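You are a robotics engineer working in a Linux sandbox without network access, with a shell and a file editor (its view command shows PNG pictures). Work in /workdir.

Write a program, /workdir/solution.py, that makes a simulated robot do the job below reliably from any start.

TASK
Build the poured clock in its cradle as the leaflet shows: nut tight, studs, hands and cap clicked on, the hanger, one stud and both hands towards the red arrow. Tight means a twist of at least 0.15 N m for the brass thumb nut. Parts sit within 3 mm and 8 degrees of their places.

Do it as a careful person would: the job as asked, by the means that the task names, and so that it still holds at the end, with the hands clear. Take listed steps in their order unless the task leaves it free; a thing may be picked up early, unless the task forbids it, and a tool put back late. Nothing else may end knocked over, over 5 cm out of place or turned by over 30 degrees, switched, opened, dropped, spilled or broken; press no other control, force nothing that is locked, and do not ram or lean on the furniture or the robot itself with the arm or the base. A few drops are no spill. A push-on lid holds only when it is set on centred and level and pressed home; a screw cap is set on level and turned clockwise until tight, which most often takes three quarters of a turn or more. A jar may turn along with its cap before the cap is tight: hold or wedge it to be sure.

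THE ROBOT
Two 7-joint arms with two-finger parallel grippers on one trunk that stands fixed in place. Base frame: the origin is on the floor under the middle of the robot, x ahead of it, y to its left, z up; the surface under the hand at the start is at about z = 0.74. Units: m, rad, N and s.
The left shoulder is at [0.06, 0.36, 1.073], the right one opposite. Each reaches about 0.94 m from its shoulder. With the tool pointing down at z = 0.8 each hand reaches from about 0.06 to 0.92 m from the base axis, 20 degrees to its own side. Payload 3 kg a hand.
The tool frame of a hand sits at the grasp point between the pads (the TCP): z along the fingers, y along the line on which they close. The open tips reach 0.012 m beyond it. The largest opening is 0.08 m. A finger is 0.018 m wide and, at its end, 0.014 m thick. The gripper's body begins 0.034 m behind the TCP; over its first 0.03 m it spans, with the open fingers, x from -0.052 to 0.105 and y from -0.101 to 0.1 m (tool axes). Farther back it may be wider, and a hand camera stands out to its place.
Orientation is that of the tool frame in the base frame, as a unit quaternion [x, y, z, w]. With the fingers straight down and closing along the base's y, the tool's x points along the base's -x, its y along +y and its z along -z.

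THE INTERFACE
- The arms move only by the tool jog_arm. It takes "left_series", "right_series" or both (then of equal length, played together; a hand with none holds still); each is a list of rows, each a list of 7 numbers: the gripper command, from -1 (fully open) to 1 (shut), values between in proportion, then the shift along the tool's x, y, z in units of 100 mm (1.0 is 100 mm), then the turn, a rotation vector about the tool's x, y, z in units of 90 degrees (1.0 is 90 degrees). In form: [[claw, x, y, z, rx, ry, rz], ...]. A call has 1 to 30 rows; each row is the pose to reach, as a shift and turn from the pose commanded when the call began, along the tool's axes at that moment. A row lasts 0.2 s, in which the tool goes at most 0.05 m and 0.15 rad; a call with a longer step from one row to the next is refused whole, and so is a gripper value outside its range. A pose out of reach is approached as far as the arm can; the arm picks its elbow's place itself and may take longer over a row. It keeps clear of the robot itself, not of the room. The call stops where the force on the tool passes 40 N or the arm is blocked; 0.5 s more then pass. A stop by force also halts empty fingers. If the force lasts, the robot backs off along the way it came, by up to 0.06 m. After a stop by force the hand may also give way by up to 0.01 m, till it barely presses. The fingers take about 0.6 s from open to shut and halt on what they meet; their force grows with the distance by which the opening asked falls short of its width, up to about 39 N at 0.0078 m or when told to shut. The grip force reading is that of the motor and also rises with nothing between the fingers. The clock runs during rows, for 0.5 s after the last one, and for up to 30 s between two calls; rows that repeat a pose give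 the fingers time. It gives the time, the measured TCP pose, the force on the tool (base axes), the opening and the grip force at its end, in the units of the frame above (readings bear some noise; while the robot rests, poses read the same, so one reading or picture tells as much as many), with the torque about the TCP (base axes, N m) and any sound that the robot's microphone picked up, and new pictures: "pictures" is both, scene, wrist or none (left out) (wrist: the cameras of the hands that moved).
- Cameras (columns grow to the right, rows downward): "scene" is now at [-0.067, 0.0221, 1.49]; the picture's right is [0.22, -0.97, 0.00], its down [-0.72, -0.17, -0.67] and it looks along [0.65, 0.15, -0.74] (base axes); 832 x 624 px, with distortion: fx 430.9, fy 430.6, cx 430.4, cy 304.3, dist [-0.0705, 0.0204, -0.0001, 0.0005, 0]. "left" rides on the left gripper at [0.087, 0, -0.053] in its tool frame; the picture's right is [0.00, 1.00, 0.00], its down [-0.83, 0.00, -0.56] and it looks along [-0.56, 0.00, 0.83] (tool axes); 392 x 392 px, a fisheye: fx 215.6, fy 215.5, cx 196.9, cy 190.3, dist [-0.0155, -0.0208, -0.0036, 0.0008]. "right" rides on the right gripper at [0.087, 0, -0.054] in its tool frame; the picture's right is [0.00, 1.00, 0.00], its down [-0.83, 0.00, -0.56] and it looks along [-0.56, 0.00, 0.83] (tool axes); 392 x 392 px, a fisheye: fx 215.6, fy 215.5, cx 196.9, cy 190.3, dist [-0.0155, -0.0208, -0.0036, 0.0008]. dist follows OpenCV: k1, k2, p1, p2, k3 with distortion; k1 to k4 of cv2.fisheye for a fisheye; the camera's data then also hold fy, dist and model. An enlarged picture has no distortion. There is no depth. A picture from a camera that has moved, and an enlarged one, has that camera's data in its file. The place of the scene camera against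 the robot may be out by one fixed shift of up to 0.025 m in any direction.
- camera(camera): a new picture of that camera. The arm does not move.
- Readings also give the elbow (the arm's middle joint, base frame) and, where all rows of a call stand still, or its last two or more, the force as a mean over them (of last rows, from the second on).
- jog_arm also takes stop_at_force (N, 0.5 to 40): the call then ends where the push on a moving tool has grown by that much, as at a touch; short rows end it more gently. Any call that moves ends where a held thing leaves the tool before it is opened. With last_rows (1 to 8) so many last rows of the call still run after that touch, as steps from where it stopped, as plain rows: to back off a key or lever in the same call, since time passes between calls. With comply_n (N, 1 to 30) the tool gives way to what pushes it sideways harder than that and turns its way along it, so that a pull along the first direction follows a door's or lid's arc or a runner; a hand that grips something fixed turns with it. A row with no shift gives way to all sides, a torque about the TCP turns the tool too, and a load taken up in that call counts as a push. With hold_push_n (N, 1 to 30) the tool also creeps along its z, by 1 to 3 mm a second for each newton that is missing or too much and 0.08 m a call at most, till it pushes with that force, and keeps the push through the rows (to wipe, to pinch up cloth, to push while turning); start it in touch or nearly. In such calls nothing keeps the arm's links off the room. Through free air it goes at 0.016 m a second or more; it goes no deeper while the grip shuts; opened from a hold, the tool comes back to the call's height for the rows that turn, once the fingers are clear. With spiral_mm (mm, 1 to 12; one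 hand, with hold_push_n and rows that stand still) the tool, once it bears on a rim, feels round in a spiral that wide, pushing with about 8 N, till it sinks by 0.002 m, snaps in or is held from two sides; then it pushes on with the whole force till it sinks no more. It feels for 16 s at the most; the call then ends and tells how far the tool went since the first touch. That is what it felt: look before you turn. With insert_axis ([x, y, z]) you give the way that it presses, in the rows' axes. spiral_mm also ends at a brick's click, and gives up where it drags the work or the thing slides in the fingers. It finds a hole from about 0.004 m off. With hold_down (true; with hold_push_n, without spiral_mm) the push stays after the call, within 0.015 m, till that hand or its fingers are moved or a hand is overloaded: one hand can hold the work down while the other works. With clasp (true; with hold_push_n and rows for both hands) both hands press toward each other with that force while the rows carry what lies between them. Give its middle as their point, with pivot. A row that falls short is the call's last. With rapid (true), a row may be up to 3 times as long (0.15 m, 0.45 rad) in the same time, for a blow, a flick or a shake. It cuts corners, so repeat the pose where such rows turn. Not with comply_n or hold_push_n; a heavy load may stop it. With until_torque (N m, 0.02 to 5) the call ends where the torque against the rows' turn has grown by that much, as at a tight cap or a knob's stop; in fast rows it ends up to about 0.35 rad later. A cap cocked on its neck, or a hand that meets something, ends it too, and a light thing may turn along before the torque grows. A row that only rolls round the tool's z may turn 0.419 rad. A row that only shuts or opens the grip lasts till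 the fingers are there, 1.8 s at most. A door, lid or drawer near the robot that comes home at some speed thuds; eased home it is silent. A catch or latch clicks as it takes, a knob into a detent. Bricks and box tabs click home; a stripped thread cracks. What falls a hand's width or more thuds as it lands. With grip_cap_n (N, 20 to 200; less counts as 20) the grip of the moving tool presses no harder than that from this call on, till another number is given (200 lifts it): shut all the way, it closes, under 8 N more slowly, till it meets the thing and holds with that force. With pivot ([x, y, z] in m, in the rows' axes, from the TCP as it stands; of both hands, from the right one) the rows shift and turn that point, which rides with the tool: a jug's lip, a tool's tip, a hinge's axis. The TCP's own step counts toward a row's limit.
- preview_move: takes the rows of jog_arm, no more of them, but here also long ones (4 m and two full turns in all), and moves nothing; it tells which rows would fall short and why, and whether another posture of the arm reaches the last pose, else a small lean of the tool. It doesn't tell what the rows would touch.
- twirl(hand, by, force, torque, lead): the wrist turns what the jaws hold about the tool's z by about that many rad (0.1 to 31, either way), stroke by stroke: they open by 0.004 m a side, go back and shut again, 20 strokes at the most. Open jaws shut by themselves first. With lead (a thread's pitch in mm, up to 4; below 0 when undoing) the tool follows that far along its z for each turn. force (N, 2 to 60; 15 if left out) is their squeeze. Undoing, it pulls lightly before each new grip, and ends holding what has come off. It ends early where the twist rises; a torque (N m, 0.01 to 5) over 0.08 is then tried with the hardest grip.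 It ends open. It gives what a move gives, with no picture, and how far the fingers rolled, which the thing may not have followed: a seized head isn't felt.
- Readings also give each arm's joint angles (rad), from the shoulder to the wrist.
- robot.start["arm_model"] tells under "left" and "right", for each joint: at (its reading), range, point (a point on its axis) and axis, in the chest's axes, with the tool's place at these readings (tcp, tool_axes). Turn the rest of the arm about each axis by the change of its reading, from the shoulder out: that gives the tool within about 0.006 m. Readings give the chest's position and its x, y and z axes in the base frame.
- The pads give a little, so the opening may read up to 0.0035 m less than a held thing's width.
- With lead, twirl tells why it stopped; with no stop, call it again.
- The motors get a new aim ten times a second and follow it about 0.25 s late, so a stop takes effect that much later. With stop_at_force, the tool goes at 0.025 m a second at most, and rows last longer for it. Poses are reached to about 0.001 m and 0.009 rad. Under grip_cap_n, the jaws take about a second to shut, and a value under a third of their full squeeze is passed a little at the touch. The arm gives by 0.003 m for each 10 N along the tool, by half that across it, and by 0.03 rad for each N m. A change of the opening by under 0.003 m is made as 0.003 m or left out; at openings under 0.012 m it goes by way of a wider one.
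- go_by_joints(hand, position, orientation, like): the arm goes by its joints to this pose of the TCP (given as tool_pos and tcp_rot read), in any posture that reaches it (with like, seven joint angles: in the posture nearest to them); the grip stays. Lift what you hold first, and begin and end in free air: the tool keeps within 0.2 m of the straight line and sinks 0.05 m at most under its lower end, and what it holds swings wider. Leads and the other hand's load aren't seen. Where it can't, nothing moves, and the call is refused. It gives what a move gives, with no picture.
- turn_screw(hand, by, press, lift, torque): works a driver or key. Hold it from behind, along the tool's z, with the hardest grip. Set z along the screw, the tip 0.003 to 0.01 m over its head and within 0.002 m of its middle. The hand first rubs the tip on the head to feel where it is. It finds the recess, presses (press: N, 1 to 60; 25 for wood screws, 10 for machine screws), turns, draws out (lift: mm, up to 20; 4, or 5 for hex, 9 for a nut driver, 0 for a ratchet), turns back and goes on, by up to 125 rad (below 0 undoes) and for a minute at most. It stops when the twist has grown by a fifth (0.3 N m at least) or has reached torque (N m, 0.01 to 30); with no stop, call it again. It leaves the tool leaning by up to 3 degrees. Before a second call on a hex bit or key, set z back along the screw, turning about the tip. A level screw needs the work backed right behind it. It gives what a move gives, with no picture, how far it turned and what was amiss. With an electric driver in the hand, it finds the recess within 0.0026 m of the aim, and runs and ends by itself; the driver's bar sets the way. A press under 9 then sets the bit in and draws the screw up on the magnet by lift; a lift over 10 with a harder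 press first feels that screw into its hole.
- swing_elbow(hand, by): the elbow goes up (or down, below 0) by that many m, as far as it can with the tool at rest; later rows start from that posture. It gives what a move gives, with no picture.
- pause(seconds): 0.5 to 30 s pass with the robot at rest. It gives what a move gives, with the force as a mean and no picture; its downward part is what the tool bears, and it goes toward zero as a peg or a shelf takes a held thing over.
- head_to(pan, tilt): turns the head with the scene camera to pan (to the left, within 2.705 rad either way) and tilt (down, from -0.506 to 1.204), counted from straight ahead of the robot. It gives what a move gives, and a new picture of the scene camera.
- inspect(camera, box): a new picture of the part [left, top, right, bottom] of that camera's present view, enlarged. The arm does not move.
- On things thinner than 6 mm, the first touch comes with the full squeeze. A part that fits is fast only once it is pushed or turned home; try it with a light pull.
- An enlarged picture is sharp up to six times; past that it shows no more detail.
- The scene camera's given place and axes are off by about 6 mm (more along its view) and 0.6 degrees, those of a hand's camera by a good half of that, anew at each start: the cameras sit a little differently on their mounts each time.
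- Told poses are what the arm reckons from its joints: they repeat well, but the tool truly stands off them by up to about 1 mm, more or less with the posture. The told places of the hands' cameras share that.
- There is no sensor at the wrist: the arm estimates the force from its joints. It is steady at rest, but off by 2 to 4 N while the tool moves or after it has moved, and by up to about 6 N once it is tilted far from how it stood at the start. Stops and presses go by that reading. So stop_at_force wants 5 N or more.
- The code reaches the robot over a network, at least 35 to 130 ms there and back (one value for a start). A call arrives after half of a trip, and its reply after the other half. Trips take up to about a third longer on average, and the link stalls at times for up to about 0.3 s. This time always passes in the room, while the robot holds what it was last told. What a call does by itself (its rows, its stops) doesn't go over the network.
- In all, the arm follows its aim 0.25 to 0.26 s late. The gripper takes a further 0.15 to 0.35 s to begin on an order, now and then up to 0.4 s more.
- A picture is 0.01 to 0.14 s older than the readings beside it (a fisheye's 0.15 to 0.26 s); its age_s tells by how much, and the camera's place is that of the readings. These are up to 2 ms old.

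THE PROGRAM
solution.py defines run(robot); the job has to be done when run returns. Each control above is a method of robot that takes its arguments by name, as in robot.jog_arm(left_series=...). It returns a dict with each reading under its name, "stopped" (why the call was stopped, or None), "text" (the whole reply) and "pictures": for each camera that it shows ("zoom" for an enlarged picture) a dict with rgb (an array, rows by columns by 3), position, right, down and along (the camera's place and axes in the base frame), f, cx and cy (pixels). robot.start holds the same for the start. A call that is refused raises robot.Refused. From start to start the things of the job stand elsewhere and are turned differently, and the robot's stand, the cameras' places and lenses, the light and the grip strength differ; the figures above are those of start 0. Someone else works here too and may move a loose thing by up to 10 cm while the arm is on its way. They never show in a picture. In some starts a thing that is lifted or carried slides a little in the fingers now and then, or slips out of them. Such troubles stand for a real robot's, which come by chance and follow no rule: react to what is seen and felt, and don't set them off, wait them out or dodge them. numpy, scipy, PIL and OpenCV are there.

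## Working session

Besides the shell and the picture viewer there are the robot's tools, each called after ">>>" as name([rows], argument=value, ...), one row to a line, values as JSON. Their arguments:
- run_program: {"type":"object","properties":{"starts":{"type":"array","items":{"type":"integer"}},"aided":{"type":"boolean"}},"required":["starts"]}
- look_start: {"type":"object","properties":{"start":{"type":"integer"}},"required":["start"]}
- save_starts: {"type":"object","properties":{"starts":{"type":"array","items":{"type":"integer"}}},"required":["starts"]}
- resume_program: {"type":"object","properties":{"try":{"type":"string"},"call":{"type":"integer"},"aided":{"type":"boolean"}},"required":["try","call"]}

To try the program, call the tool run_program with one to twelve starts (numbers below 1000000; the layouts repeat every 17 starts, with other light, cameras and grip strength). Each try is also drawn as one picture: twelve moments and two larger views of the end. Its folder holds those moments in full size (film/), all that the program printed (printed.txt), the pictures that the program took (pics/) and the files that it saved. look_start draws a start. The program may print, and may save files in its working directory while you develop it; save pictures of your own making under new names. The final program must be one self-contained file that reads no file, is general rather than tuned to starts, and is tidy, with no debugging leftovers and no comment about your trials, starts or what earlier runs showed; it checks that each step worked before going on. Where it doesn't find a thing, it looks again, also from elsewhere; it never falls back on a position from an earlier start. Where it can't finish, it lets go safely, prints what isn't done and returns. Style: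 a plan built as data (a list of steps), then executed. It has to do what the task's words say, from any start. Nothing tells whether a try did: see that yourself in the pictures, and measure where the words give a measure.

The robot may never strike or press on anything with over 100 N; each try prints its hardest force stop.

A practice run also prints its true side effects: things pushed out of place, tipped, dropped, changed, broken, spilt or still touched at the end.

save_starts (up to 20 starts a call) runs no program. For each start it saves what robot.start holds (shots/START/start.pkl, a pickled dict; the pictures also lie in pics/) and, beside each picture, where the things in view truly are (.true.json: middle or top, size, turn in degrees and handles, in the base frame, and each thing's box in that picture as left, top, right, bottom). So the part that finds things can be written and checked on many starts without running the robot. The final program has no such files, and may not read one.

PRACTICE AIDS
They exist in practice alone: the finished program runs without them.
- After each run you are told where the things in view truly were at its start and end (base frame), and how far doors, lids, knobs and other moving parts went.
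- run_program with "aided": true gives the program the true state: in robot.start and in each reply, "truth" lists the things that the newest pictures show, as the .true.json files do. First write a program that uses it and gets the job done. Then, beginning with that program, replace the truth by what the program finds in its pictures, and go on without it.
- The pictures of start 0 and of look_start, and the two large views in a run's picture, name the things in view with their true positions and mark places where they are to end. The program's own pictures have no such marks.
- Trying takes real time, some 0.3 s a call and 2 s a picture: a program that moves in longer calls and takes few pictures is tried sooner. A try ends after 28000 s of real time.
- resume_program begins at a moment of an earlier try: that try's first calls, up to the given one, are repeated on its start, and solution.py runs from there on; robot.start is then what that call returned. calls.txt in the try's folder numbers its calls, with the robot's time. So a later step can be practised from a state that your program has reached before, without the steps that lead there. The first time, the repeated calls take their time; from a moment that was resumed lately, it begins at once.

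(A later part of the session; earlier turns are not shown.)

```bash
cd /workdir; cat src/f_plan.py; sed -n 1,420p src/g_job.py
```

```text
# ---------------------------------------------------------------- choosing arm and grasp

GAP = 10 * MM  # by how much the fingers open wider than a part
TIP_LEANS = np.array([0, 10, -10, 20, -20]) * DEG
Route = namedtuple("Route", "cost arm hold pick place")  # hold: the part in the tool's frame; then two tool poses


def spun(pose, count=24):
    return [pose @ flat((0, 0, 0), yaw) for yaw in np.arange(count) * 2 * np.pi / count]


def alike(part, pose):
    """The poses in which a part is the same as in this one."""
    return [pose] if part.sides else spun(pose)


def tips_on(frame, lean, across=0.0):
    """A leaning tool whose fingertips touch the origin of a frame, this far across from their middle."""
    rot = frame.rot @ attitude(0, lean)
    return Pose(frame.at - rot @ [8 * MM * np.sign(lean), across, TIP], rot)


def holds(part, rot):
    """The places between the pads for a part that is turned like this, each with its cost."""
    line = np.linspace(-0.5, 0.5, 29)[:, None] * part.height * rot[:, 2]
    for middle in block(range(-8, 9, 2), [0], np.arange(4, 14, 0.7)):
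        x, _, z = (middle + line).T
        inside = np.min([9 * MM - abs(x), z + 6 * MM, TIP - z], axis=0)
        hold = Pose(middle - rot @ part.middle, rot)
        lowest = hold.inverse(block([-9, 9], [0], [TIP / MM]))[:, 2].min()
        clears_palm = hold(part.bulk)[:, 2].min() > PALM + MM
        if np.mean(inside > 0) * part.height > 2.5 * MM and lowest >= part.keep_off and clears_palm:
            yield 4 * (1 - np.clip(inside / (2 * MM), 0, 1).mean()) ** 2 + (middle[0] / (11 * MM)) ** 2, hold


def posture_cost(arm, tool):
    """Low for a tool that points down, within easy reach, with its camera towards the robot and above the work."""
    tilt, roll = np.arccos(np.clip(-tool.rot[2, 2], -1, 1)), abs(tool.rot[2, 1])
    if tilt > 73 * DEG or roll > 0.6 or tool.rot[2, 0] < -np.sin(48 * DEG):
        return np.inf
    twist = wrap(bearing(tool.rot[:, 1]) - 90 * DEG - bearing(tool.at - arm.shoulder))
    return arm.strain(tool) + (tilt / (32 * DEG)) ** 2 + (roll / 0.35) ** 2 + (twist / np.pi) ** 2


def crowding_costs(terrain, tools, fingers):
    """For each tool pose: 0 with plenty of room round the fingers, infinite if the hand would touch something."""
    tips, body = (np.array([tool(points) for tool in tools]) for points in (fingers, BODY))
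    room = {margin: terrain.clearance(tips, margin) / MM for margin in (0, 2, 5, 9)}
    costs = 4 * (room[2] < 0.5) + (room[5] < 0.5) + 0.3 * (room[9] < 0.5) + 0.3 * np.clip(2 - room[2], 0, 1.5)
    return np.where((room[0] < 0.5) | (terrain.clearance(body, 10) < 0), np.inf, costs)


def first_reached(arm, costs, tools):
    """The cheapest of these tool poses that the arm really reaches, with its cost."""
    for index in np.argsort(costs):
        if np.isfinite(costs[index]) and arm.reaches(tools[index]):
            return costs[index], tools[index]
    return np.inf, None


def best_pose(arms, terrain, tools, fingers):
    """The arm and the one of these tool poses that suit best. The pose is None if no arm gets to any."""
    crowding = crowding_costs(terrain, tools, fingers)
    choices = [(*first_reached(arm, crowding + [posture_cost(arm, tool) for tool in tools], tools), arm)
               for arm in arms]
    _, tool, arm = min(choices, key=lambda choice: choice[0])
    return arm, tool


def pinches(body):
    """Tool poses that pinch a small body anywhere from above, each with its cost and the width that it spans."""
    for frame in spun(Pose(body.mean(0)), 36):
        x, y, z = frame.inverse(body).T
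        for offset in np.arange(x.min() + 2 * MM, x.max() - MM, 2 * MM):
            core, near, wide = (abs(x - offset) < reach * MM for reach in (5, 9, 11))
            width, taper = np.ptp(y[near]), np.ptp(y[wide]) - np.ptp(y[core])
            bottom = max(z.min(), z[core].min() - 2 * MM)
            for lean, lift in product(TIP_LEANS, (0, 2 * MM, 5.5 * MM)):
                rise, rot = lift + 9 * MM * abs(np.sin(lean)), frame.rot @ attitude(0, lean)
                missed = rise / (z[core].max() - bottom)
                if missed < 0.55 and width < WIDEST - GAP:
                    tips = frame([offset, y[near].min() + width / 2, bottom + rise + 0.7 * MM])
                    cost = (offset / 0.02) ** 2 + (width / 0.04) ** 2 + taper / (2 * MM) + 4 * missed
                    yield cost, Pose(tips - TIP * rot[:, 2], rot), width


def plan_pinch(arms, terrain, body, jitter):
    """An arm, a tool pose and an opening to take a thing anyhow. The jitter varies the choice between tries."""
    options = []
    for cost, tool, width in pinches(body):
        opening = width + 0.8 * GAP
        cost += crowding_costs(terrain, [tool], finger_points(width, opening))[0] + jitter * np.random.random()
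        options += [(cost + posture_cost(arm, tool), arm, tool, opening) for arm in arms if np.isfinite(cost)]
    for _, arm, tool, opening in sorted(options, key=lambda option: option[0]):
        if arm.reaches(tool):
            return arm, tool, opening
    raise Trouble("there is no room for the fingers")


def plan_route(arms, terrain, part, starts, goals, leans):
    """The best way to take a part from one of the starts to one of the goals in one go, or None."""
    fingers, options = finger_points(part.width, part.width + GAP), []
    for arm, lean, side in product(arms, leans, spun(Pose(), part.sides or 1)):
        rot = attitude(0, lean).T @ side.rot
        grasp = Pose(TIP * UP, rot).inverse
        ends = [[(cost, pose) for pose in poses if np.isfinite(cost := posture_cost(arm, pose @ grasp))]
                for poses in (starts, goals)]
        if all(ends):
            least = sum(min(cost for cost, _ in end) for end in ends)
            options += [(least + cost, cost, arm, hold, ends) for cost, hold in holds(part, rot)]
    best = Route(np.inf, None, None, None, None)
    for least, hold_cost, arm, hold, ends in sorted(options, key=lambda option: option[0]):
        if least >= best.cost:
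            break
        tools = [[pose @ hold.inverse for _, pose in end] for end in ends]
        costs = [crowding_costs(terrain, poses, fingers) + [cost for cost, _ in end] for poses, end in zip(tools, ends)]
        if hold_cost + costs[0].min() + costs[1].min() < best.cost:
            (pick_cost, pick), (place_cost, place) = (first_reached(arm, *end) for end in zip(costs, tools))
            route = Route(hold_cost + pick_cost + place_cost, arm, hold, pick, place)
            best = min(best, route, key=lambda route: route.cost)
    return best if best.arm else None


# ---------------------------------------------------------------- the job

POST_TOP, FACE_TOP, PIN_TIP = 46 * MM, 52 * MM, 77 * MM
ALL_LEANS = np.arange(-180, 180, 5) * DEG
RIM_HEADINGS = (np.array(sorted(range(-50, 51, 5), key=abs)) - 70) * DEG  # of the left fingers at the face's rim
LAYINGS = [(18, 25, 25), (21, 27, 13)]  # the face's slope, its height (mm), and how far askew of the posts it may be
WORKING_REACH = 0.77  # from a shoulder to the shaft, for turning the nut with the tool upright
CREEP = 0.6 * DEG  # the face turns about this far clockwise while the studs are pressed in
ATTEMPTS = 10

Step = namedtuple("Step", "text action seats")


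class Seat:
    """A part's place in the clock, from sizes in mm above the table.

    Until it is fastened the part rests proud of it. It comes down by the lead from where it first meets the shaft
    or the hole, and stays higher by the miss if it is not in line. The camera aims by the landmark.
    """

    def __init__(self, kind, height, proud, lead, miss, landmark, radius=0.0, hour=0):
        self.kind, self.part = kind, PARTS[kind]
        self.pose = flat((0, 0, 0), -hour * 30 * DEG) @ Pose([radius * MM, 0, height * MM])
        self.proud, self.lead, self.miss = MM * np.array([proud, lead, miss])
        self.landmark = placed(landmark, Pose(-height * MM * UP))


def near_misses(twists=(0,)):
    """Small shifts and turns with which to feel for a hole, the likeliest first."""
    grid = sorted(product(range(-4, 5), range(-2, 3), twists), key=lambda miss: norm(np.multiply(miss, (1, 1.4, 1.3))))
    return [flat((1.1 * MM * x, 1.1 * MM * y, 0), 0.7 * DEG * twist) for x, y, twist in grid[:31 * len(twists)]]


def nearly(part, rests):
    """Poses from which a part that is let go drops into one of these."""
    return [pose @ Pose(part.middle, turn(y=tip * DEG) @ turn(z=half)) @ Pose(-part.middle) + 2 * MM * UP
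            for pose, tip, half in product(rests, (0, 15, -15), (0, np.pi))]


def on_edge(part, rests, tilt):
    """Poses in which a flat part stands on an edge, tilted by this angle from one of these."""
    tilts = [Pose(part.middle, turn(y=tilt)) @ side @ Pose(-part.middle) for side in spun(Pose(), part.sides)]
    return [pose @ Pose(-tilted(part.bulk)[:, 2].min() * UP) @ tilted
            for pose, tilted in product(rests, tilts)]


def rim_grasp(arm, contact, heading, slope, opening):
    """A tool whose fingers point along the heading and down the slope, the lower pad's rear edge at the contact."""
    side = np.sign(arm.shoulder[1])
    rot = turn(z=heading + side * 90 * DEG) @ turn(x=side * (slope - 90 * DEG)) @ DOWN
    return Pose(contact + rot @ [0, -side * opening / 2, 6 * MM], rot)


def lever_path(arm, underside, heading):
    """Tool poses and openings that slide under the rim of the face, lever it up, and then lift it pinched."""
    ahead, pivot = level(heading), underside + 55 * MM * level(heading)

    def at(lift, slope, opening):
        return rim_grasp(arm, pivot + 0.13 * (np.sin(lift) * UP - np.cos(lift) * ahead), heading, slope, opening)

    under = [(at(0, 39 * DEG, WIDEST) + (-3 * MM * UP - back * ahead), WIDEST) for back in np.linspace(0.04, 0, 11)]
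    lever = [(at(8 * DEG * share, (39 + 2 * share) * DEG, opening), opening)
             for share, opening in np.linspace((0, WIDEST), (1, 0.021), 13)]
    pinched = [(at(lift, slope, (6 * MM + 18 * MM * np.sin(slope - lift)) / np.cos(slope - lift)), 0.0)
               for lift, slope in np.linspace((8, 41), (23, 23), 13)[1:] * DEG]
    return under, lever, pinched


def pinch(arm):
    """How the face sits in a tool that has levered it up."""
    return Pose([0, 0, 69 * MM], turn(x=np.sign(arm.shoulder[1]) * 90 * DEG)) @ Pose(-PARTS["face"].middle)


def laying_path(arm, start, underside):
    """Tool poses and openings that let the face down from the pinch onto its support, and draw back."""
    heading, first_slope = bearing(start.rot[:, 2]), np.arcsin(-start.rot[2, 2])
    first = start([0, np.sign(arm.shoulder[1]) * 3 * MM, -6 * MM])
    last = np.r_[first[:2], underside - 4 * MM] - 4 * MM * level(heading)
    path = []
    for share in np.linspace(0, 1, 21)[1:]:
        opening, slope = min(WIDEST, 0.008 + 0.094 * share), first_slope + 20 * DEG * max(0, share - 0.4) / 0.6
        tool = rim_grasp(arm, first + (last - first) * share, heading, slope, opening)
        path.append((tool + max(0, start(BODY)[:, 2].min() - tool(BODY)[:, 2].min()) * UP, opening))
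    return path + [(path[-1][0] + -back * level(heading), WIDEST) for back in np.linspace(0, 0.04, 9)[1:]]


class Observer:
    """What is known of the bench and the clock, and the ways of finding it out."""

    def __init__(self, robot):
        self.rig = Rig(robot)
        self.arms = self.rig.arms
        self.head = self.clock = self.stand = None  # the stand is where the face was taken from
        self.perches = {}  # where each clock hand was first measured
        self.terrain = Terrain(np.full(BENCH.shape[:2], TABLE + PIN_TIP))
        self.skew = 0.0  # the turn of the face against the arrow
        self.fitted, self.tried = [], []  # the seats that are done, and where parts were sought in vain
        self.attempt = 0

    def get_ready(self):
        for arm in self.arms:
            arm.park(self.terrain, WIDEST)
            arm.calibrate()
        self.head = Head(self.rig)
        self.survey_bench()

    def park(self, keep=None):
        for arm in self.arms:
            if arm is not keep and not arm.is_parked:
                arm.park(self.terrain)

    def has(self, kind):
        return any(seat.kind == kind for seat in self.fitted)

    def target(self, seat):
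        return self.clock @ flat((0, 0, 0), self.skew if seat.kind == "stud" else 0) @ seat.pose

    # ------------------------------------------------------------ from afar

    def survey_bench(self):
        """Looks over the bench with the arms out of the way, and measures the cradle anew if it has moved."""
        for _ in range(4):
            self.park()
            self.head.refresh()
            self.map_bench()
            kind = "face" if self.has("face") else "cradle"
            seen = self.head.survey.things[kind][:1]
            if self.clock and seen and self.is_where_it_was(kind, seen[0]):
                return
            self.measure_clock(kind, seen)
        raise Trouble("the cradle does not stay in one place")

    def is_where_it_was(self, kind, seen):
        middle, known = PARTS[kind].middle, self.clock + (POST_TOP * UP if kind == "face" else 0)
        turned = kind == "cradle" and abs(wrap(seen.yaw - known.yaw)) > 5 * DEG
        return off_ray(self.head.camera.at, seen(middle), known(middle)) < 5 * MM and not turned

    def measure_clock(self, kind, seen):
        """Measures the cradle, which is found by the face once that covers it."""
        rough = (seen or self.search_bench(kind))[0]
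        if kind == "cradle":
            self.clock = None
            found = self.measure(kind, rough, 20)
        else:
            shape, rough = BASE + placed(PARTS["face"].shape, Pose(POST_TOP * UP)), flat([*rough.at[:2], TABLE])
            views = self.examine(rough(drum(150, 18)), 20)
            found = likeliest(views, shape, [guess(pose, (10, 10, 2), (0.1, 0.1, 5)) for pose in spun(rough)])
            if found.support < 0.6:
                raise Trouble("the cradle is not to be made out")
        self.clock = flat(found.pose.at, found.pose.yaw)
        if seen:
            self.head.learn(kind, seen[0], self.clock + (POST_TOP * UP if kind == "face" else 0))

    def loose(self, survey, kind):
        """The things of a kind that a survey shows apart from the clock: strays on the face first, then the nearest."""
        if sum(seat.kind == kind for seat in self.fitted) == (len(STUD_HOLES) if kind == "stud" else 1):
            return []
        things = survey.things[kind] + (survey.things["nut"] if kind == "stud" and self.has("nut") else [])
        taken = [self.clock(PARTS["cradle"].middle)] if self.clock and kind == "cap" else []
        if kind in ("stud", "nut"):
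            taken = [self.target(seat)([0, 0, 30 * MM if seat.kind == "movement" else 4 * MM]) for seat in self.fitted]
        things = [pose for pose in things
                  if all(off_ray(survey.eye, pose(PARTS[kind].middle), point) > 16 * MM for point in taken)]
        return sorted(things, key=lambda pose: (pose.at[2] < TABLE + POST_TOP, norm(pose.at[:2])))

    def map_bench(self, without=None):
        """Makes the terrain from the survey and the clock, leaving out the thing that is about to be taken."""
        survey, solids = self.head.survey, []
        for kind, part in PARTS.items():
            things = self.loose(survey, kind)
            if kind == "cradle" and self.clock:
                things, solids = [self.clock], [self.clock(solid) for solid in NEST]
            if without and without[0] == kind:
                things = [pose for pose in things if off_ray(survey.eye, pose.at, without[1].at) > part.size + 4 * MM]
            things += [self.target(seat) for seat in self.fitted if seat.kind == kind]
            solids += [pose(solid) for pose in things for _, solid in part.shape]
        solids += [self.stand(drum(52, 0))] if self.stand else []
        solids += [perch(solid) for perch in self.perches.values() for solid in PERCH if perch not in (without or ())]
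        self.terrain = Terrain(survey.ground, solids)

    # ------------------------------------------------------------ from close by

    def stations(self, arm, point, height):
        """Two poses from which the hand's camera has a point in view, from other sides at each attempt."""
        azimuth = bearing(point - arm.shoulder)
        heading = azimuth + (0, 50, -50)[self.attempt % 3] * DEG
        poses = []
        for offset in np.array([(0.06, -0.03, height + 0.03), (0, 0.03, height)]):
            for back, rise in sorted(product(np.arange(0, 0.3, 0.01), (0, 0.02, 0.04, 0.07)), key=sum):
                place = flat(point, heading)(offset) + rise * UP + back * (0.15 * UP - level(azimuth))
                lean = np.clip(4 * (back - offset[0]), 0, 20 * DEG)
                pose = Pose(place, turn(*level(azimuth - 90 * DEG) * lean) @ attitude(heading))
                if arm.stretch(pose) < FULL_STRETCH - 0.01 and arm.clear(pose, self.terrain):
                    break
            poses.append(pose)
        return poses

    def nearest_arm(self, point):
        return min((arm for arm in self.arms if not arm.load), key=lambda arm: norm(point - arm.shoulder))

    def examine(self, points, margin, arm=None):
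        """Two views of these points by a hand's camera."""
        middle = (points.min(0) + points.max(0)) / 2
        arm = arm or self.nearest_arm(middle)
        self.park(keep=arm)
        views = []
        for pose in self.stations(arm, middle, 0.04 + 0.35 * np.ptp(points, axis=0).max()):
            arm.travel(pose, self.terrain, WIDEST)
            views.append(arm.look(points, margin))
        return views

    def measure(self, kind, rough, doubt, arm=None):
        views = self.examine(rough(points_of(PARTS[kind].shape)), 2.2 * doubt + 4, arm)
        found = identify(kind, views, rough, doubt)
        studs = [self.target(seat).at for seat in self.fitted if seat.kind == "stud"]
        if found.support < 0.6 or any(norm(found.pose(PARTS[kind].middle) - stud) < 8 * MM for stud in studs):
            raise Trouble(f"the {kind} is not where it was seen")
        return found

    def search_bench(self, kind):
        """Looks for a kind of thing with the hands' cameras, from places all over the bench."""
        for distance, side in product((0.55, 0.72), (-0.2, 0.2, -0.45, 0.45)):
            spot = np.array([distance, side, TABLE])
            arm = self.nearest_arm(spot)
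            self.park(keep=arm)
            above = Pose(spot + 0.2 * UP, attitude(bearing(spot - arm.shoulder)))
            arm.travel(arm.drawn_in(above), self.terrain, WIDEST)
            things = self.loose(Survey([arm.look(spot[None], 250)]), kind)
            if things:
                return things
        raise Trouble(f"no {kind} is to be found")

    def failures_at(self, pose):
        return sum(norm(pose.at - spot) < 15 * MM for spot in self.tried)

    def forget(self, pose):
        self.tried = [spot for spot in self.tried if norm(pose.at - spot) > 25 * MM]

    def find(self, kind):
        """Measures a loose thing of this kind and takes it off the terrain."""
        self.survey_bench()
        seen = self.loose(self.head.survey, kind)
        rough = min(seen or self.search_bench(kind), key=self.failures_at)
        doubt = 10 if self.failures_at(rough) else 7
        self.tried.append(rough.at)
        found = self.measure(kind, rough, doubt)
        if seen:
            self.head.learn(kind, rough, found.pose)
        if kind.endswith("hand") and norm(found.pose.at - self.perches.get(kind, found.pose).at) < 6 * MM:
            self.perches[kind] = found.pose
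        self.map_bench(without=(kind, found.pose))
        return found

    def sight(self, arm, hover, shape, estimate, opening=None):
        """Locates a thing under a tool pose, first with the hand turned aside, and ends in that pose.

        A camera tells best what is to its left and right, so the thing's height is left open in each view.
        For a view that fails, there is one from another side.
        """
        pivot, way = Pose(estimate.pose.at), (-1) ** self.attempt * DEG
        turned = [pivot @ flat(12 * MM * UP, yaw * way) @ pivot.inverse @ hover for yaw in (80, -80, 55, -55, 30, -30)]
        crowding = crowding_costs(self.terrain, turned, finger_points(0, opening or arm.reading("grip_width")))
        aside = (pose for pose, cost in zip(turned, crowding) if cost + arm.strain(pose) < 3 and arm.reaches(pose))
        from_above = hover.rot[2, 0] > np.sin(40 * DEG)
        stations = [*islice(aside, 0 if from_above else 1), hover]
        wanted = len(stations)
        for pose in chain(stations, islice(aside, 2)):
            arm.travel(pose, self.terrain, opening)
            seen = self.spot(arm, shape, widened(estimate, (0.1, 0.1, 0.8)))
            estimate, wanted = seen or estimate, wanted - bool(seen)
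            if not wanted:
                if pose is not hover:
                    arm.travel(hover, self.terrain, opening)
                return estimate.pose
        return None

    def spot(self, arm, shape, estimate):
        """Improves an estimate, and that of the held part, from where the hand is. None if the view does not tell."""
        held = placed(PARTS[arm.load].shape, arm.pose @ arm.hold) if arm.load else []
        view = arm.look(points_of(held + placed(shape, estimate.pose)), 8)
        if arm.load:
            self.check_load(arm)
            if view.is_dazzled(PARTS[arm.load].shape, arm.pose @ arm.hold) or not self.see_load(arm, view):
                return None
            view.blank([arm.pose(solid) for solid in arm.carried()])
        seen = observe(view, shape, estimate)
        is_clear = seen.support > (0.52 if arm.load else 0.45) and not view.is_dazzled(shape, estimate.pose)
        return seen if is_clear else None

    def check_load(self, arm):
        if not arm.grips(arm.load):
            raise Trouble(f"the {arm.load} is not properly between the fingers")

    def see_load(self, arm, view):
        """Sees how the held part sits between the fingers, and tells whether that could be made out."""
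        part = PARTS[arm.load]
        view.camera, camera = arm.lens, view.camera
        sight_line = arm.hold.inverse(arm.lens.at) - part.middle
        end_on = abs(sight_line[2]) > 0.9 * norm(sight_line)  # then the outline does not tell the tilt
        turns = np.array([0.3, 0.1 if end_on else 2.5, 2 if part.sides == 2 else 0.3])
        seen = observe(view, part.shape, guess(arm.hold, (0.1, 0.3, 1), turns))
        if seen.support < 0.6:
            slid = observe(view, part.shape, guess(arm.hold, (2, 0.3, 3), turns * [1, 3, 3]))
            seen = slid if slid.support > max(0.55, seen.support + 0.15) else seen
        view.camera, arm.hold = camera, seen.pose if seen.support > 0.35 else arm.hold
        return seen.support > 0.35

    # ------------------------------------------------------------ at the clock

    def check_cradle(self, arm):
        view = self.head.look(self.clock(points_of(BASE)))
        view.blank([arm.pose(solid) for solid in arm.carried() + [BODY]])
        seen = observe(view, BASE, guess(self.clock, (3, 3, 0.1), (0.1, 0.1, 1)))
        if seen.support < 0.3 or norm(seen.pose.at - self.clock.at) > 5 * MM:
            raise Trouble("the cradle has moved")

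    def read_skew(self, arm):
        """Measures the face on the cradle and how its stud holes stand to the arrow. Returns its pose."""
        face = self.clock + POST_TOP * UP
        views = self.examine(face(points_of(PARTS["face"].shape)), 8, arm)
        found = likeliest(views, PARTS["face"].shape, [guess(face, 2, 0.1)])
        if found.support < 0.6:
            raise Trouble("the face is not where it was")
        self.clock = flat(found.pose.at - POST_TOP * UP, self.clock.yaw)
        self.skew = wrap(hole_bearing(views, found.pose) - self.clock.yaw, 90 * DEG)
        return found.pose

    def locate_nut(self, arm=None):
        """Measures the nut on the shaft, by its top: its side mirrors the face."""
        shape = NUT_TOP + shaft_above(66)
        first = guess(self.clock + 2 * MM * UP, (2, 2, 2), 0.05)
        found = likeliest(self.examine(first.pose(points_of(shape)), 12, arm), shape, [first])
        if found.support < 0.5:
            raise Trouble("the nut is not on the shaft")
        return found._replace(pose=found.pose + FACE_TOP * UP)

    def look_into(self, seat, arm=None):
        """Measures the part that is in a seat or close to it."""
        with suppress(Trouble):
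            if seat.kind == "nut":
                return self.locate_nut(arm)
        return self.measure(seat.kind, self.target(seat) + seat.proud * UP, 7, arm)

    def is_seated(self, seat, pose, target):
        offset, askew = target.inverse @ pose, (8 if self.rig.snapped else 4) * DEG
        return (norm(offset.at[:2]) < 4.5 * MM and -4 * MM < offset.at[2] < seat.proud + 2 * MM
                and offset.tilt < 10 * DEG and (not seat.part.sides or abs(offset.yaw) < askew))

    def glance(self, arm, seat, target):
        """Checks that a part is in its seat, from where the hand is if that will do, and returns its pose."""
        part = seat.part
        shape = [(None, solid) for _, solid in seat.landmark if solid[:, 2].max() > part.height + 2 * MM]
        turns = (3, 3, 5) if part.sides else (0.5, 0.5, 0.1)
        seen = self.spot(arm, part.shape + shape, guess(target + seat.proud / 2 * UP, (1.5, 1.5, 1), turns))
        if not seen or not self.is_seated(seat, seen.pose, target):
            station = arm.aim
            seen = self.look_into(seat, arm)
            if not self.is_seated(seat, seen.pose, target):
                raise Trouble(f"the {seat.kind} is not in its place")
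            arm.travel(station, self.terrain)
        return seen.pose


class Handler(Observer):
    """The ways of taking parts, of putting them into their seats, and of getting rid of them again."""

    def __init__(self, robot):
        super().__init__(robot)
        self.begun = None  # the seat whose part is on its way in
        self.jammed = False  # whether that part has to come out again
        self.setbacks = 0  # how often the held part has failed to go in

    # ------------------------------------------------------------ taking

    def free_spot(self):
        """A bare place on the table that both arms reach."""
        candidates = sorted(block(range(400, 520, 10), range(-200, 201, 20), [TABLE / MM]),
                            key=lambda spot: norm(spot[:2] - [0.46, 0]))
        for margin, spot in product((100, 60, 35), candidates):
            if self.terrain.clearance(spot[None], margin) > -MM:
                return spot
        raise Trouble("there is no free place on the table")

    def stopovers(self, part):
        """The poses in which a part may be put down on the way: upright ones, and ones on its side."""
        spot = self.free_spot()
        upright = spun(Pose(spot - points_of(part.shape)[:, 2].min() * UP))
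        lying = [pose @ Pose(rot=turn(y=90 * DEG) @ turn(z=half)) @ Pose(-part.middle)
                 for pose in spun(Pose(spot + part.width / 2 * UP)) for half in (0, np.pi)]
        return upright, lying

    def detours(self, part, start, goals):
        """Sets of poses on the table that take a part nearer to the goals, the most useful first."""
        upright, lying = self.stopovers(part)
        if start.tilt < 60 * DEG:
            yield upright
        if not part.rolls:
            yield nearly(part, upright)
            yield from (on_edge(part, upright, tilt * DEG) for tilt in (35, 55, 90, 125) if tilt * DEG < start.tilt)
            return
        onward = plan_route(self.arms, self.terrain, part, lying, goals, ALL_LEANS)
        if onward:
            yield nearly(part, [onward.pick @ onward.hold])
        yield [pose @ Pose(rot=start.rot) @ Pose(-part.middle) for pose in spun(Pose(upright[0](part.middle)))]

    def rests(self, seat):
        return alike(seat.part, self.target(seat) + seat.proud * UP)

    def grounded(self, part, pose):
        """The pose set right against the terrain, if it is only a little off: clear of walls and on the ground."""
        points = points_of(part.shape)
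        body = pose(points[points[:, 2] >= 0])
        shifts = block(range(-6, 7), range(-6, 7), [0])
        gaps = self.terrain.clearance(body + shifts[:, None], 0)
        shift, gap = min(zip(shifts, gaps), key=lambda choice: norm(choice[0]) - 2 * min(0, choice[1]))
        return pose + (shift - (gap if gap < 2 * MM else 0) * UP) if gap > -3 * MM else pose

    def take(self, seats, found):
```

```bash
cd /workdir; sed -n 421,900p src/g_job.py
```

```text
        """Takes a part so that it can go into one of the seats, by way of the table if need be. Returns the arm."""
        kind, part = seats[0].kind, seats[0].part
        for _ in range(4):
            found = found or self.find(kind)
            start = self.grounded(part, found.pose)

            def first_route(choices, leans=ALL_LEANS):
                starts = alike(part, start)
                routes = (plan_route(self.arms, self.terrain, part, starts, goals, leans) for goals in choices)
                return next(filter(None, routes), None)

            if kind == "nut" and self.jammed:  # on edge, the side that faces the robot is next taken for its top
                facing = [pose for pose in self.stopovers(part)[1] if pose.rot[0, 2] > 0.8]
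                direct, route = None, first_route([nearly(part, facing)])
            else:
                direct = first_route(map(self.rests, seats), [0.0] if kind == "nut" else ALL_LEANS)
                route = direct or first_route(self.detours(part, start, sum(map(self.rests, seats), [])))
            if not route or self.failures_at(start) > 2:
                self.shift_clear(kind, found, start)
            else:
                self.pick(kind, found, start, route)
                if direct:
                    return route.arm
                self.put_down(route.arm, route.place @ route.hold)
            found = None
        raise Trouble(f"the {kind} does not come within reach of its place")

    def shift_clear(self, kind, found, start):
        """Pinches an awkwardly lying part wherever the fingers fit, and lays it down where there is room."""
        body = start(drum(2.5, 38, 47) if kind == "movement" else points_of(PARTS[kind].shape))
        arm, tool, opening = plan_pinch(self.arms, self.terrain, body, max(0, self.failures_at(start) - 1))
        self.close_on(arm, kind, found, start, tool + -0.7 * MM * UP, opening)
        if arm.reading("grip_width") < 0.4 * MM:
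            raise Trouble(f"the fingers have missed the {kind}")
        arm.load, arm.hold = kind, tool.inverse @ start
        self.lift(arm, start)
        self.set_aside(arm)

    def close_on(self, arm, kind, found, start, tool, opening):
        """Shuts the fingers on a part in a tool pose that is set right from close by. Returns that pose."""
        self.park(keep=arm)
        seen = self.sight(arm, tool + 0.025 * UP, PARTS[kind].shape, widened(found, 1.5), min(WIDEST, opening + GAP))
        if not seen:
            raise Trouble(f"the {kind} has moved")
        tool += seen.at - start.at
        arm.grip(opening)
        if arm.lower(tool) > 2 * MM:
            raise Trouble(f"something is in the way at the {kind}")
        arm.grip(0, touching=True)
        return tool

    def pick(self, kind, found, start, route):
        """Lifts a part with the grasp of a route."""
        arm = route.arm
        tool = self.close_on(arm, kind, found, start, route.pick, PARTS[kind].width + GAP)
        if not arm.grips(kind):
            raise Trouble(f"the fingers do not close on the {kind}")
        place = arm.pose.inverse(tool(route.hold.at))
        arm.load, arm.hold = kind, Pose(place * [1, 0, 1], route.hold.rot)
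        self.setbacks, self.jammed, self.begun = 0, False, None
        self.lift(arm, start)
        self.check_load(arm)

    def lift(self, arm, start):
        """Takes up the part between the fingers. If it reaches under the rim of the face, it is drawn out first."""
        self.forget(start)
        for face in self.loose(self.head.survey, "face"):
            away = (start.at - face.at) * [1, 1, 0]
            if 0.08 < norm(away) < 0.135 and start.at[2] < TABLE + 12 * MM:
                arm.rise(10 * MM)
                arm.move(arm.aim + (0.145 / norm(away) - 1) * away, step=4 * MM, touching=True, stop_at_force=8)
        arm.rise(0.03)

    # ------------------------------------------------------------ placing

    def let_go(self, arm):
        arm.move(arm.aim, min(WIDEST, arm.reading("grip_width") + GAP), rest=3, touching=True)
        arm.load, across = None, arm.aim.rot[:, 1]
        along_pads = UP - across[2] * across
        arm.rise(0.03, along_pads / norm(along_pads))

    def put_down(self, arm, goal):
        arm.travel(goal @ arm.hold.inverse + 0.015 * UP, self.terrain)
        self.check_load(arm)
        if not self.see_load(arm, arm.look(arm.pose(np.vstack(arm.carried())), 8)):
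            raise Trouble(f"the {arm.load} has shifted in the fingers")
        arm.lower(goal @ arm.hold.inverse)
        self.let_go(arm)

    def insert(self, arm, seats):
        """Puts the held part into the first of the seats that it gets to. Returns its final pose there.

        A doubtful depth is taken for good once the part has stayed clearly higher beside it, or gone no deeper
        all round.
        """
        fingers = finger_points(seats[0].part.width, seats[0].part.width + GAP)
        for seat in seats:
            tools = [rest @ arm.hold.inverse + 2 * MM * UP for rest in self.rests(seat)]
            _, tool = best_pose([arm], self.terrain, tools, fingers)
            if tool:
                break
        else:
            raise Trouble(f"the {arm.load} cannot be put in as it is held")
        self.begun = seat
        frame, goal = self.target(seat), tool @ arm.hold + -2 * MM * UP
        hover = tool + ((seat.lead + 4 * MM) * UP - 22 * MM * tool.rot[:, 2] * [1, 1, 0])
        mark = self.sight(arm, hover, seat.landmark, guess(frame, (2.5, 2.5, 0.5), (0.1, 0.1, 1.5)))
        if not mark:
            raise Trouble(f"the {seat.kind} and its place are not seen where they were")
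        mark = flat([*mark.at[:2], frame.at[2]], mark.yaw if seat.kind == "movement" else frame.yaw)
        tool = mark @ frame.inverse @ goal @ arm.hold.inverse
        misses, ledge = near_misses((0, 1, -1) if seat.kind == "movement" else (0,)), 0.0
        for miss, too_high in [*product(misses[:9], [seat.miss / 6]), *product(misses, [seat.miss / 2])]:
            aimed = Pose(tool.at + turn(z=bearing(tool.rot[:, 1]) - 90 * DEG) @ miss.at, miss.rot @ tool.rot)
            arm.move(aimed + (seat.lead + 2 * MM) * UP, step=4 * MM, stop_at_force=8)
            height = arm.lower(aimed + -1.5 * MM * UP, slow=seat.lead + 3.5 * MM) - 1.5 * MM
            if height < max(too_high, ledge - 0.7 * seat.miss):
                return mark
            if height > seat.lead + 3.5 * MM:
                raise Trouble(f"something is in the way at the place of the {seat.kind}")
            if height < seat.miss + 2.5 * MM:
                ledge = max(ledge, height)
            arm.rise(4 * MM)
            self.check_load(arm)
        raise Trouble(f"the {seat.kind} does not go into its place")

    def seat_part(self, *seats):
        """Sees to it that a part rests in a seat, the farthest one if it can. Returns the arm and the final pose."""
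        seats = sorted(seats, key=lambda seat: -self.target(seat).at[0])
        arm, found = next((arm for arm in self.arms if arm.load), None), None
        if arm or self.begun:
            self.survey_bench()
        if self.begun and not arm:
            target = self.target(self.begun)
            with suppress(Trouble):
                found = self.look_into(self.begun)
            if self.rig.snapped or found and self.is_seated(self.begun, found.pose, target) and not self.jammed:
                place = found.pose.at if found else target.at
                return self.nearest_arm(place), Pose([*place[:2], target.at[2]], target.rot)
            if found:
                self.map_bench(without=(self.begun.kind, found.pose))
        arm = arm or self.take(seats, found)
        return arm, self.insert(arm, seats)

    # ------------------------------------------------------------ carrying the face

    def is_passable(self, arm, path):
        tools = [tool for tool, _ in path[::3]]
        room = min(self.terrain.clearance(tool(BODY), 5) for tool in tools)
        return room > -2 * MM and all(map(arm.reaches, tools[::3]))

    def lift_face(self, arm, face):
        """Levers the face off its stand and pinches its rim."""
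        for heading in np.sign(arm.shoulder[1]) * RIM_HEADINGS:
            under, lever, pinched = lever_path(arm, face.at, heading)
            if self.is_passable(arm, under + lever + pinched):
                break
        else:
            raise Trouble("there is no way to lift the face")
        self.stand = flat(face.at, heading)
        self.park(keep=arm)
        arm.travel(under[0][0], Terrain(self.terrain.heights, [face(points_of(PARTS["face"].shape))]), WIDEST)
        seen = observe(self.head.look(face(drum(110, 0))), PARTS["face"].shape, guess(face, (3, 3, 0.1), 0.1))
        if seen.support < 0.4 or norm(seen.pose.at - face.at) > 4 * MM:
            raise Trouble("the face has moved")
        arm.follow(*zip(*under), stop_at_force=8)
        arm.follow(*zip(*lever), touching=True)
        arm.grip(0, touching=True)
        arm.follow(*zip(*pinched), touching=True)
        arm.load, arm.hold = "face", pinch(arm)
        arm.move(arm.aim + 0.05 * UP, step=0.01)
        self.check_load(arm)

    def release_over(self, arm, support):
        """Where to loosen the pinch over a support: the place of the face's middle, with the tool's orientation."""
        for (slope, height, askew), heading in product(LAYINGS, np.sign(arm.shoulder[1]) * RIM_HEADINGS):
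            release = Pose(support.at + height * MM * UP, rim_grasp(arm, support.at, heading, slope * DEG, 0).rot)
            tool = release @ Pose(-pinch(arm)(PARTS["face"].middle))
            if (abs(wrap(heading - support.yaw, 90 * DEG)) < askew * DEG
                    and self.is_passable(arm, laying_path(arm, tool, support.at[2]))):
                return release
        raise Trouble("there is no way to lay the face down")

    def hold_face(self, arm, release):
        """Brings the face to this release pose. The head's camera errs by some mm, so small slides are discounted."""
        part = PARTS["face"]
        arm.travel(release @ Pose(-arm.hold(part.middle)), self.terrain)
        self.check_load(arm)
        held, doubt = arm.pose @ arm.hold, np.kron(np.eye(2), arm.pose.rot)
        first = Estimate(held, doubt @ guess(None, (4, 0.3, 4), (2, 0.5, 2)).cov @ doubt.T, 0)
        seen = observe(self.head.look(held(drum(110, 0))), part.shape, first)
        if seen.support < 0.4:
            raise Trouble("the face has shifted in the fingers")
        hold = arm.pose.inverse @ seen.pose
        arm.hold = hold + np.clip((arm.hold.at - hold.at) * [1, 0, 0.4], -4 * MM, 4 * MM)
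        arm.move(release @ Pose(-arm.hold(part.middle)), step=0.01)

    def lay_face(self, arm, release, support):
        """Lowers the face to the release pose, feeling for the shaft, and lets it down from there."""
        for miss in near_misses():
            goal = release @ Pose(-arm.hold(PARTS["face"].middle)) + 2 * miss.at
            arm.move(goal + 17 * MM * UP, step=0.01)
            if arm.lower(goal, slow=17 * MM) < 1.5 * MM:
                break
            arm.rise(5 * MM)
        else:
            raise Trouble("the face does not go over the shaft")
        arm.load = None
        arm.follow(*zip(*laying_path(arm, goal, support.at[2])), touching=True)
        arm.move(arm.aim + (0.08 * UP - 0.02 * level(bearing(goal.rot[:, 2]))), step=0.02)

    # ------------------------------------------------------------ getting out of trouble

    def set_aside(self, arm):
        """Puts down what a hand holds, in the rest that is easiest, or else askew so that it drops flat."""
        if arm.load == "face":
            release = self.release_over(arm, self.stand)
            with suppress(Trouble):
                self.hold_face(arm, release + 0.02 * UP)
            self.lay_face(arm, release, self.stand)
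            return
        upright, lying = self.stopovers(PARTS[arm.load])
        tools = [goal @ arm.hold.inverse for goal in upright + lying * PARTS[arm.load].rolls]
        tools += [goal @ Pose(TIP * UP, DOWN @ turn(x=30 * DEG)) for goal in upright]
        tool = min(tools, key=lambda tool: posture_cost(arm, tool))
        arm.travel(tool + 0.05 * UP, self.terrain)
        arm.lower(tool + -MM * UP, slow=0.05)
        self.let_go(arm)

    def recover(self, for_good=False):
        """Takes the hands out of the way. A held part gets a second chance and is then put down."""
        for arm in self.arms:
            if arm.load and arm.reading("grip_width") > MM:
                arm.rise(0.03)
                self.setbacks += 1
                if for_good or self.setbacks > 1 or arm.load == "face" or not arm.grips(arm.load):
                    self.set_aside(arm)
            elif arm.load or not arm.is_parked:
                self.let_go(arm)
        self.park()


class Job(Handler):
    """The actions that the plan is made of. Each checks its result and raises Trouble if that is wrong."""

    def carry_out(self, step):
        """Tells whether a step could be done, in several attempts if need be."""
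        self.begun, self.jammed, self.rig.snapped = None, False, False
        for attempt in range(ATTEMPTS):
            self.attempt = attempt
            try:
                if attempt:
                    self.recover()
                step.action(self, *(seat for seat in step.seats if seat not in self.fitted))
            except TROUBLES as trouble:
                print(f"{step.text}: {trouble}")
            else:
                self.fitted += [self.begun] if self.begun else []
                return True
        return False

    def finish(self):
        """Leaves both hands empty and clear of the bench."""
        for _ in range(3):
            with suppress(*TROUBLES):
                self.recover(for_good=True)
                return

    # ------------------------------------------------------------ movement and face

    def fit_movement(self, seat):
        """Sets the movement into the nest. Its shaft is the middle of the clock from then on."""
        arm, target = self.seat_part(seat)
        self.clock += target.at - self.target(seat).at
        if arm.load:
            self.let_go(arm)
        found = self.measure(seat.kind, self.target(seat), 3, arm)
        if not self.is_seated(seat, found.pose, self.target(seat)) or found.pose.tilt > 2.5 * DEG:
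            raise Trouble("the movement is not down in the nest with its hanger to the arrow")
        self.clock += found.pose.at - self.target(seat).at

    def draw_cradle_in(self):
        """Pulls the cradle a little nearer by one of its posts, if it has been put too far off."""
        for _ in range(3):
            self.survey_bench()
            arm = self.nearest_arm(self.clock.at)
            excess = norm((self.clock.at - arm.shoulder)[:2]) - WORKING_REACH
            if excess < 0.01:
                return
            post = min((self.clock(solid.mean(0)) for _, solid in POSTS), key=lambda post: norm(post - arm.shoulder))
            heading = bearing(self.clock.at - post)
            tool = Pose(post + 7 * MM * UP, attitude(heading))
            arm.travel(tool + 0.03 * UP, self.terrain, 0.035)
            if arm.lower(tool, slow=0.03) > 2 * MM:
                raise Trouble("something is in the way at the post")
            arm.grip(0, touching=True)
            arm.move(tool + -min(1.2 * excess, 0.045) * level(heading), step=3 * MM, touching=True, stop_at_force=20)
            self.let_go(arm)
        raise Trouble("the cradle does not come within reach")

    def fit_face(self, seat):
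        """Carries the face from its stand onto the posts, turned as it comes."""
        if not self.begun:
            self.draw_cradle_in()
            face = self.find("face").pose
            arm, self.stand = self.nearest_arm(face.at), flat(face.at)
            self.map_bench(without=("face", face))
            release = self.release_over(arm, self.target(seat))
            self.lift_face(arm, self.stand)
            self.hold_face(arm, release + 0.02 * UP)
            self.check_cradle(arm)
            self.lay_face(arm, release, self.target(seat))
            self.begun = seat
        self.map_bench()
        found = self.measure("face", self.target(seat), 3)
        shift = (found.pose.at - self.clock.at) * [1, 1, 0]  # little can be real, as long as the face lies flat
        if norm(shift) > 10 * MM or found.pose.tilt > 2 * DEG or found.pose.at[2] > self.target(seat).at[2] + 4 * MM:
            raise Trouble("the face does not lie flat round the shaft")
        self.clock += shift / 2

    def align_face(self, arm):
        """Turns the loose face with both fingertips until a stud hole is towards the arrow."""
        for tolerance in np.linspace(0.8, 2.3, 6) * DEG:
            face = self.read_skew(arm)
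            if abs(self.skew - CREEP) < tolerance:
                return
            swing = -1.05 * (self.skew - CREEP)
            touch = Pose(face.at + (6 * MM + TIP) * UP, attitude(bearing(face.at - arm.shoulder) - swing / 2))
            arm.travel(touch + 0.025 * UP, self.terrain, 0.07)
            arm.lower(touch + -3 * MM * UP, slow=7 * MM)
            start = arm.pose + -1.5 * MM * UP
            arm.follow([start] + arm.line(start, Pose(start.at, turn(z=swing) @ start.rot), 8 * MM), touching=True)
            arm.rise(0.03)
        raise Trouble("the face does not turn")

    # ------------------------------------------------------------ the nut

    def screw(self, arm, torques, way=1):
        """Gives the nut a turn, clockwise or back, for each of the torques. Returns what stopped it, if anything.

        A stop counts when the next turn, if there is one, ends at once too.
        """
        if arm.load:
            middle, arm.load = arm.pose(arm.hold.at), None
            arm.grip(PARTS["nut"].width + GAP, touching=True)
        else:
            middle = self.locate_nut(arm).pose.at
            tool = Pose(middle + (TIP + 0.025) * UP, attitude(bearing(middle - arm.shoulder)))
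            arm.travel(tool, self.terrain, PARTS["nut"].width + GAP)
        stops = 0
        for torque in torques:
            place = Pose([*middle[:2], self.clock.at[2] + FACE_TOP + TIP + 3.3 * MM], attitude(arm.aim.yaw + np.pi))
            if arm.lower(place) > 2 * MM:
                raise Trouble("something is in the way at the nut")
            grip = {"force": 60, "torque": torque} if torque else {"force": 20 if way > 0 else 60}
            reply = self.rig.call("twirl", hand=arm.side, by=way * 6.3, lead=way * 0.75, **grip)
            arm.take_measured()
            arm.opening = arm.reading("grip_width")
            stops = stops + 1 if reply["stopped"] and (not stops or reply["fingers rolled"] < 1) else 0
            if stops == 2:
                break
        self.let_go(arm)
        return reply["stopped"] if stops == min(2, len(torques)) else ""

    def fit_nut(self, seat):
        """Runs the nut most of the way down, sets the face straight, and tightens the nut."""
        arm, _ = self.seat_part(seat)
        if arm.load:
            self.screw(arm, [None] * 4)
        else:
            self.screw(arm, [None], way=-1)
        self.align_face(arm)
        if "twist" not in self.screw(arm, [0.25] * 7 + [0.2] * 3):
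            self.jammed = "come off" in self.screw(arm, [None], way=-1)
            raise Trouble("the nut does not take the thread this way up" if self.jammed else "the nut is not tight")
        if self.locate_nut(arm).pose.at[2] > self.target(seat).at[2] + 2 * MM:
            raise Trouble("the nut is not down on the face")
        self.read_skew(arm)
        if abs(self.skew - CREEP) > (2 + 0.4 * self.attempt) * DEG:
            raise Trouble("the face has turned away from the arrow")

    # ------------------------------------------------------------ studs, hands and cap

    def pressing_poses(self, seat, target):
        """Tool poses that put a fingertip on a part, and the opening for them.

        The clock would tip under a push on a stud alone, so the other finger bears on the face beyond the shaft.
        """
        top = target.at + (seat.proud + seat.part.height) * UP
        if seat.kind != "stud":
            return [tips_on(*choice) for choice in product(spun(Pose(top)), TIP_LEANS)], 0.01 * (seat.kind != "cap")
        frame = flat(top, target.yaw) @ Pose(rot=turn(y=-3 * DEG))
        return [tips_on(frame @ Pose(rot=turn(z=side * 90 * DEG)), lean, -side * 47 * MM)
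                for side, lean in product((1, -1), TIP_LEANS)], WIDEST

    def press(self, arm, touch, stride):
        """Pushes down from a touch, harder with each stride, until the part snaps or the arm's limit is reached.

        The wrist gives under the load. It is turned back each time, or the push would shift to one finger.
        """
        rest_force = arm.force
        if not arm.load and arm.lower(touch + -3 * MM * UP, slow=7 * MM) > 6 * MM:
            raise Trouble("the part stands too high")
        push = arm.aim
        while not self.rig.snapped and push.at[2] > touch.at[2] - 0.045:
            shift = np.r_[0.12 * MM * (arm.force - rest_force)[:2], -stride]
            push = Pose(push.at + shift, touch.rot @ arm.pose.rot.T @ push.rot)
            if arm.move(push, touching=True)["stopped"]:
                break
        arm.move(Pose(arm.pose.at - 1.5 * MM * UP, touch.rot), touching=True)  # eases off, without a pull

    def click_on(self, *seats):
        """Puts a part into one of the seats and presses it until it is heard to snap in.

        A clock hand is first pressed while it is still held, since it may turn a little under a fingertip.
        """
        arm, target = self.seat_part(*seats)
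        if arm.load:
            if self.begun.part.sides:
                self.press(arm, arm.aim, 2.5 * MM)
            self.let_go(arm)
        poses, opening = self.pressing_poses(self.begun, target)
        arm, touch = best_pose(self.arms, self.terrain, poses, finger_points(opening, opening) - [0, 0, 0.01])
        if not touch:
            raise Trouble(f"no finger gets onto the {self.begun.kind}")
        self.park(keep=arm)
        strides = [2.5 * MM, 6 * MM, 10 * MM]
        while True:
            arm.travel(touch + 0.03 * UP, self.terrain, max(opening, 0.03))
            seen = self.glance(arm, self.begun, target)
            if self.rig.snapped:
                return
            if not strides:
                self.jammed = True
                raise Trouble(f"the {self.begun.kind} does not click")
            arm.grip(opening)
            self.press(arm, touch + (seen.at - target.at) * [1, 1, 0], strides.pop(0))
            arm.rise(0.03)


def shaft_above(height):
    return [(cue, drum(radius, max(low, height), high)) for cue, radius, low, high
            in (("brass", 3.95, 52, 60.7), (None, 2.6, 61, 67.5), ("brass", 1.4, 67.5, 76.8)) if high > height]


NUT_TOP = [("brass", drum(11.1, 61))]
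YELLOW_ON = placed(PARTS["yellow hand"].shape, Pose(63.2 * MM * UP))
WHITE_ON = placed(PARTS["white hand"].shape, Pose(69 * MM * UP))
STUD_HOLES = [Seat("stud", 52, 1.3, 4.2, 4.2, [("hole", drum(2.5, 52))], HOLE_CIRCLE, hour) for hour in (12, 3, 6, 9)]

PLAN = [
    Step("look over the bench", Job.get_ready, []),
    Step("movement into the nest, hanger to the arrow", Job.fit_movement, [Seat("movement", 30, 0, 9, 6, POSTS)]),
    Step("face over the shaft", Job.fit_face, [Seat("face", 46, 0, 34, 0, [])]),
    Step("nut tight, a stud hole to the arrow", Job.fit_nut, [Seat("nut", 52, 5.2, 20, 4, shaft_above(52))]),
    *(Step(f"{nth} stud clicked in", Job.click_on, STUD_HOLES) for nth in ("first", "second", "third", "fourth")),
    Step("yellow hand clicked on, to the arrow", Job.click_on,
         [Seat("yellow hand", 63.2, 1.5, 12.5, 3.4, NUT_TOP + shaft_above(61))]),
    Step("white hand clicked on, to the arrow", Job.click_on,
         [Seat("white hand", 69, 1.5, 6.5, 6, NUT_TOP + YELLOW_ON + shaft_above(67.2))]),
    Step("cap clicked on", Job.click_on, [Seat("cap", 73, 1.5, 3.5, 3, WHITE_ON + shaft_above(73))]),
]


def run(robot):
    """Carries out the plan, as far as that can be done."""
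    job = Job(robot)
    for index, step in enumerate(PLAN):
        if not job.carry_out(step):
            print("Not done: " + "; ".join(step.text for step in PLAN[index:]))
            break
    else:
        print("The clock is built.")
    job.finish()
```

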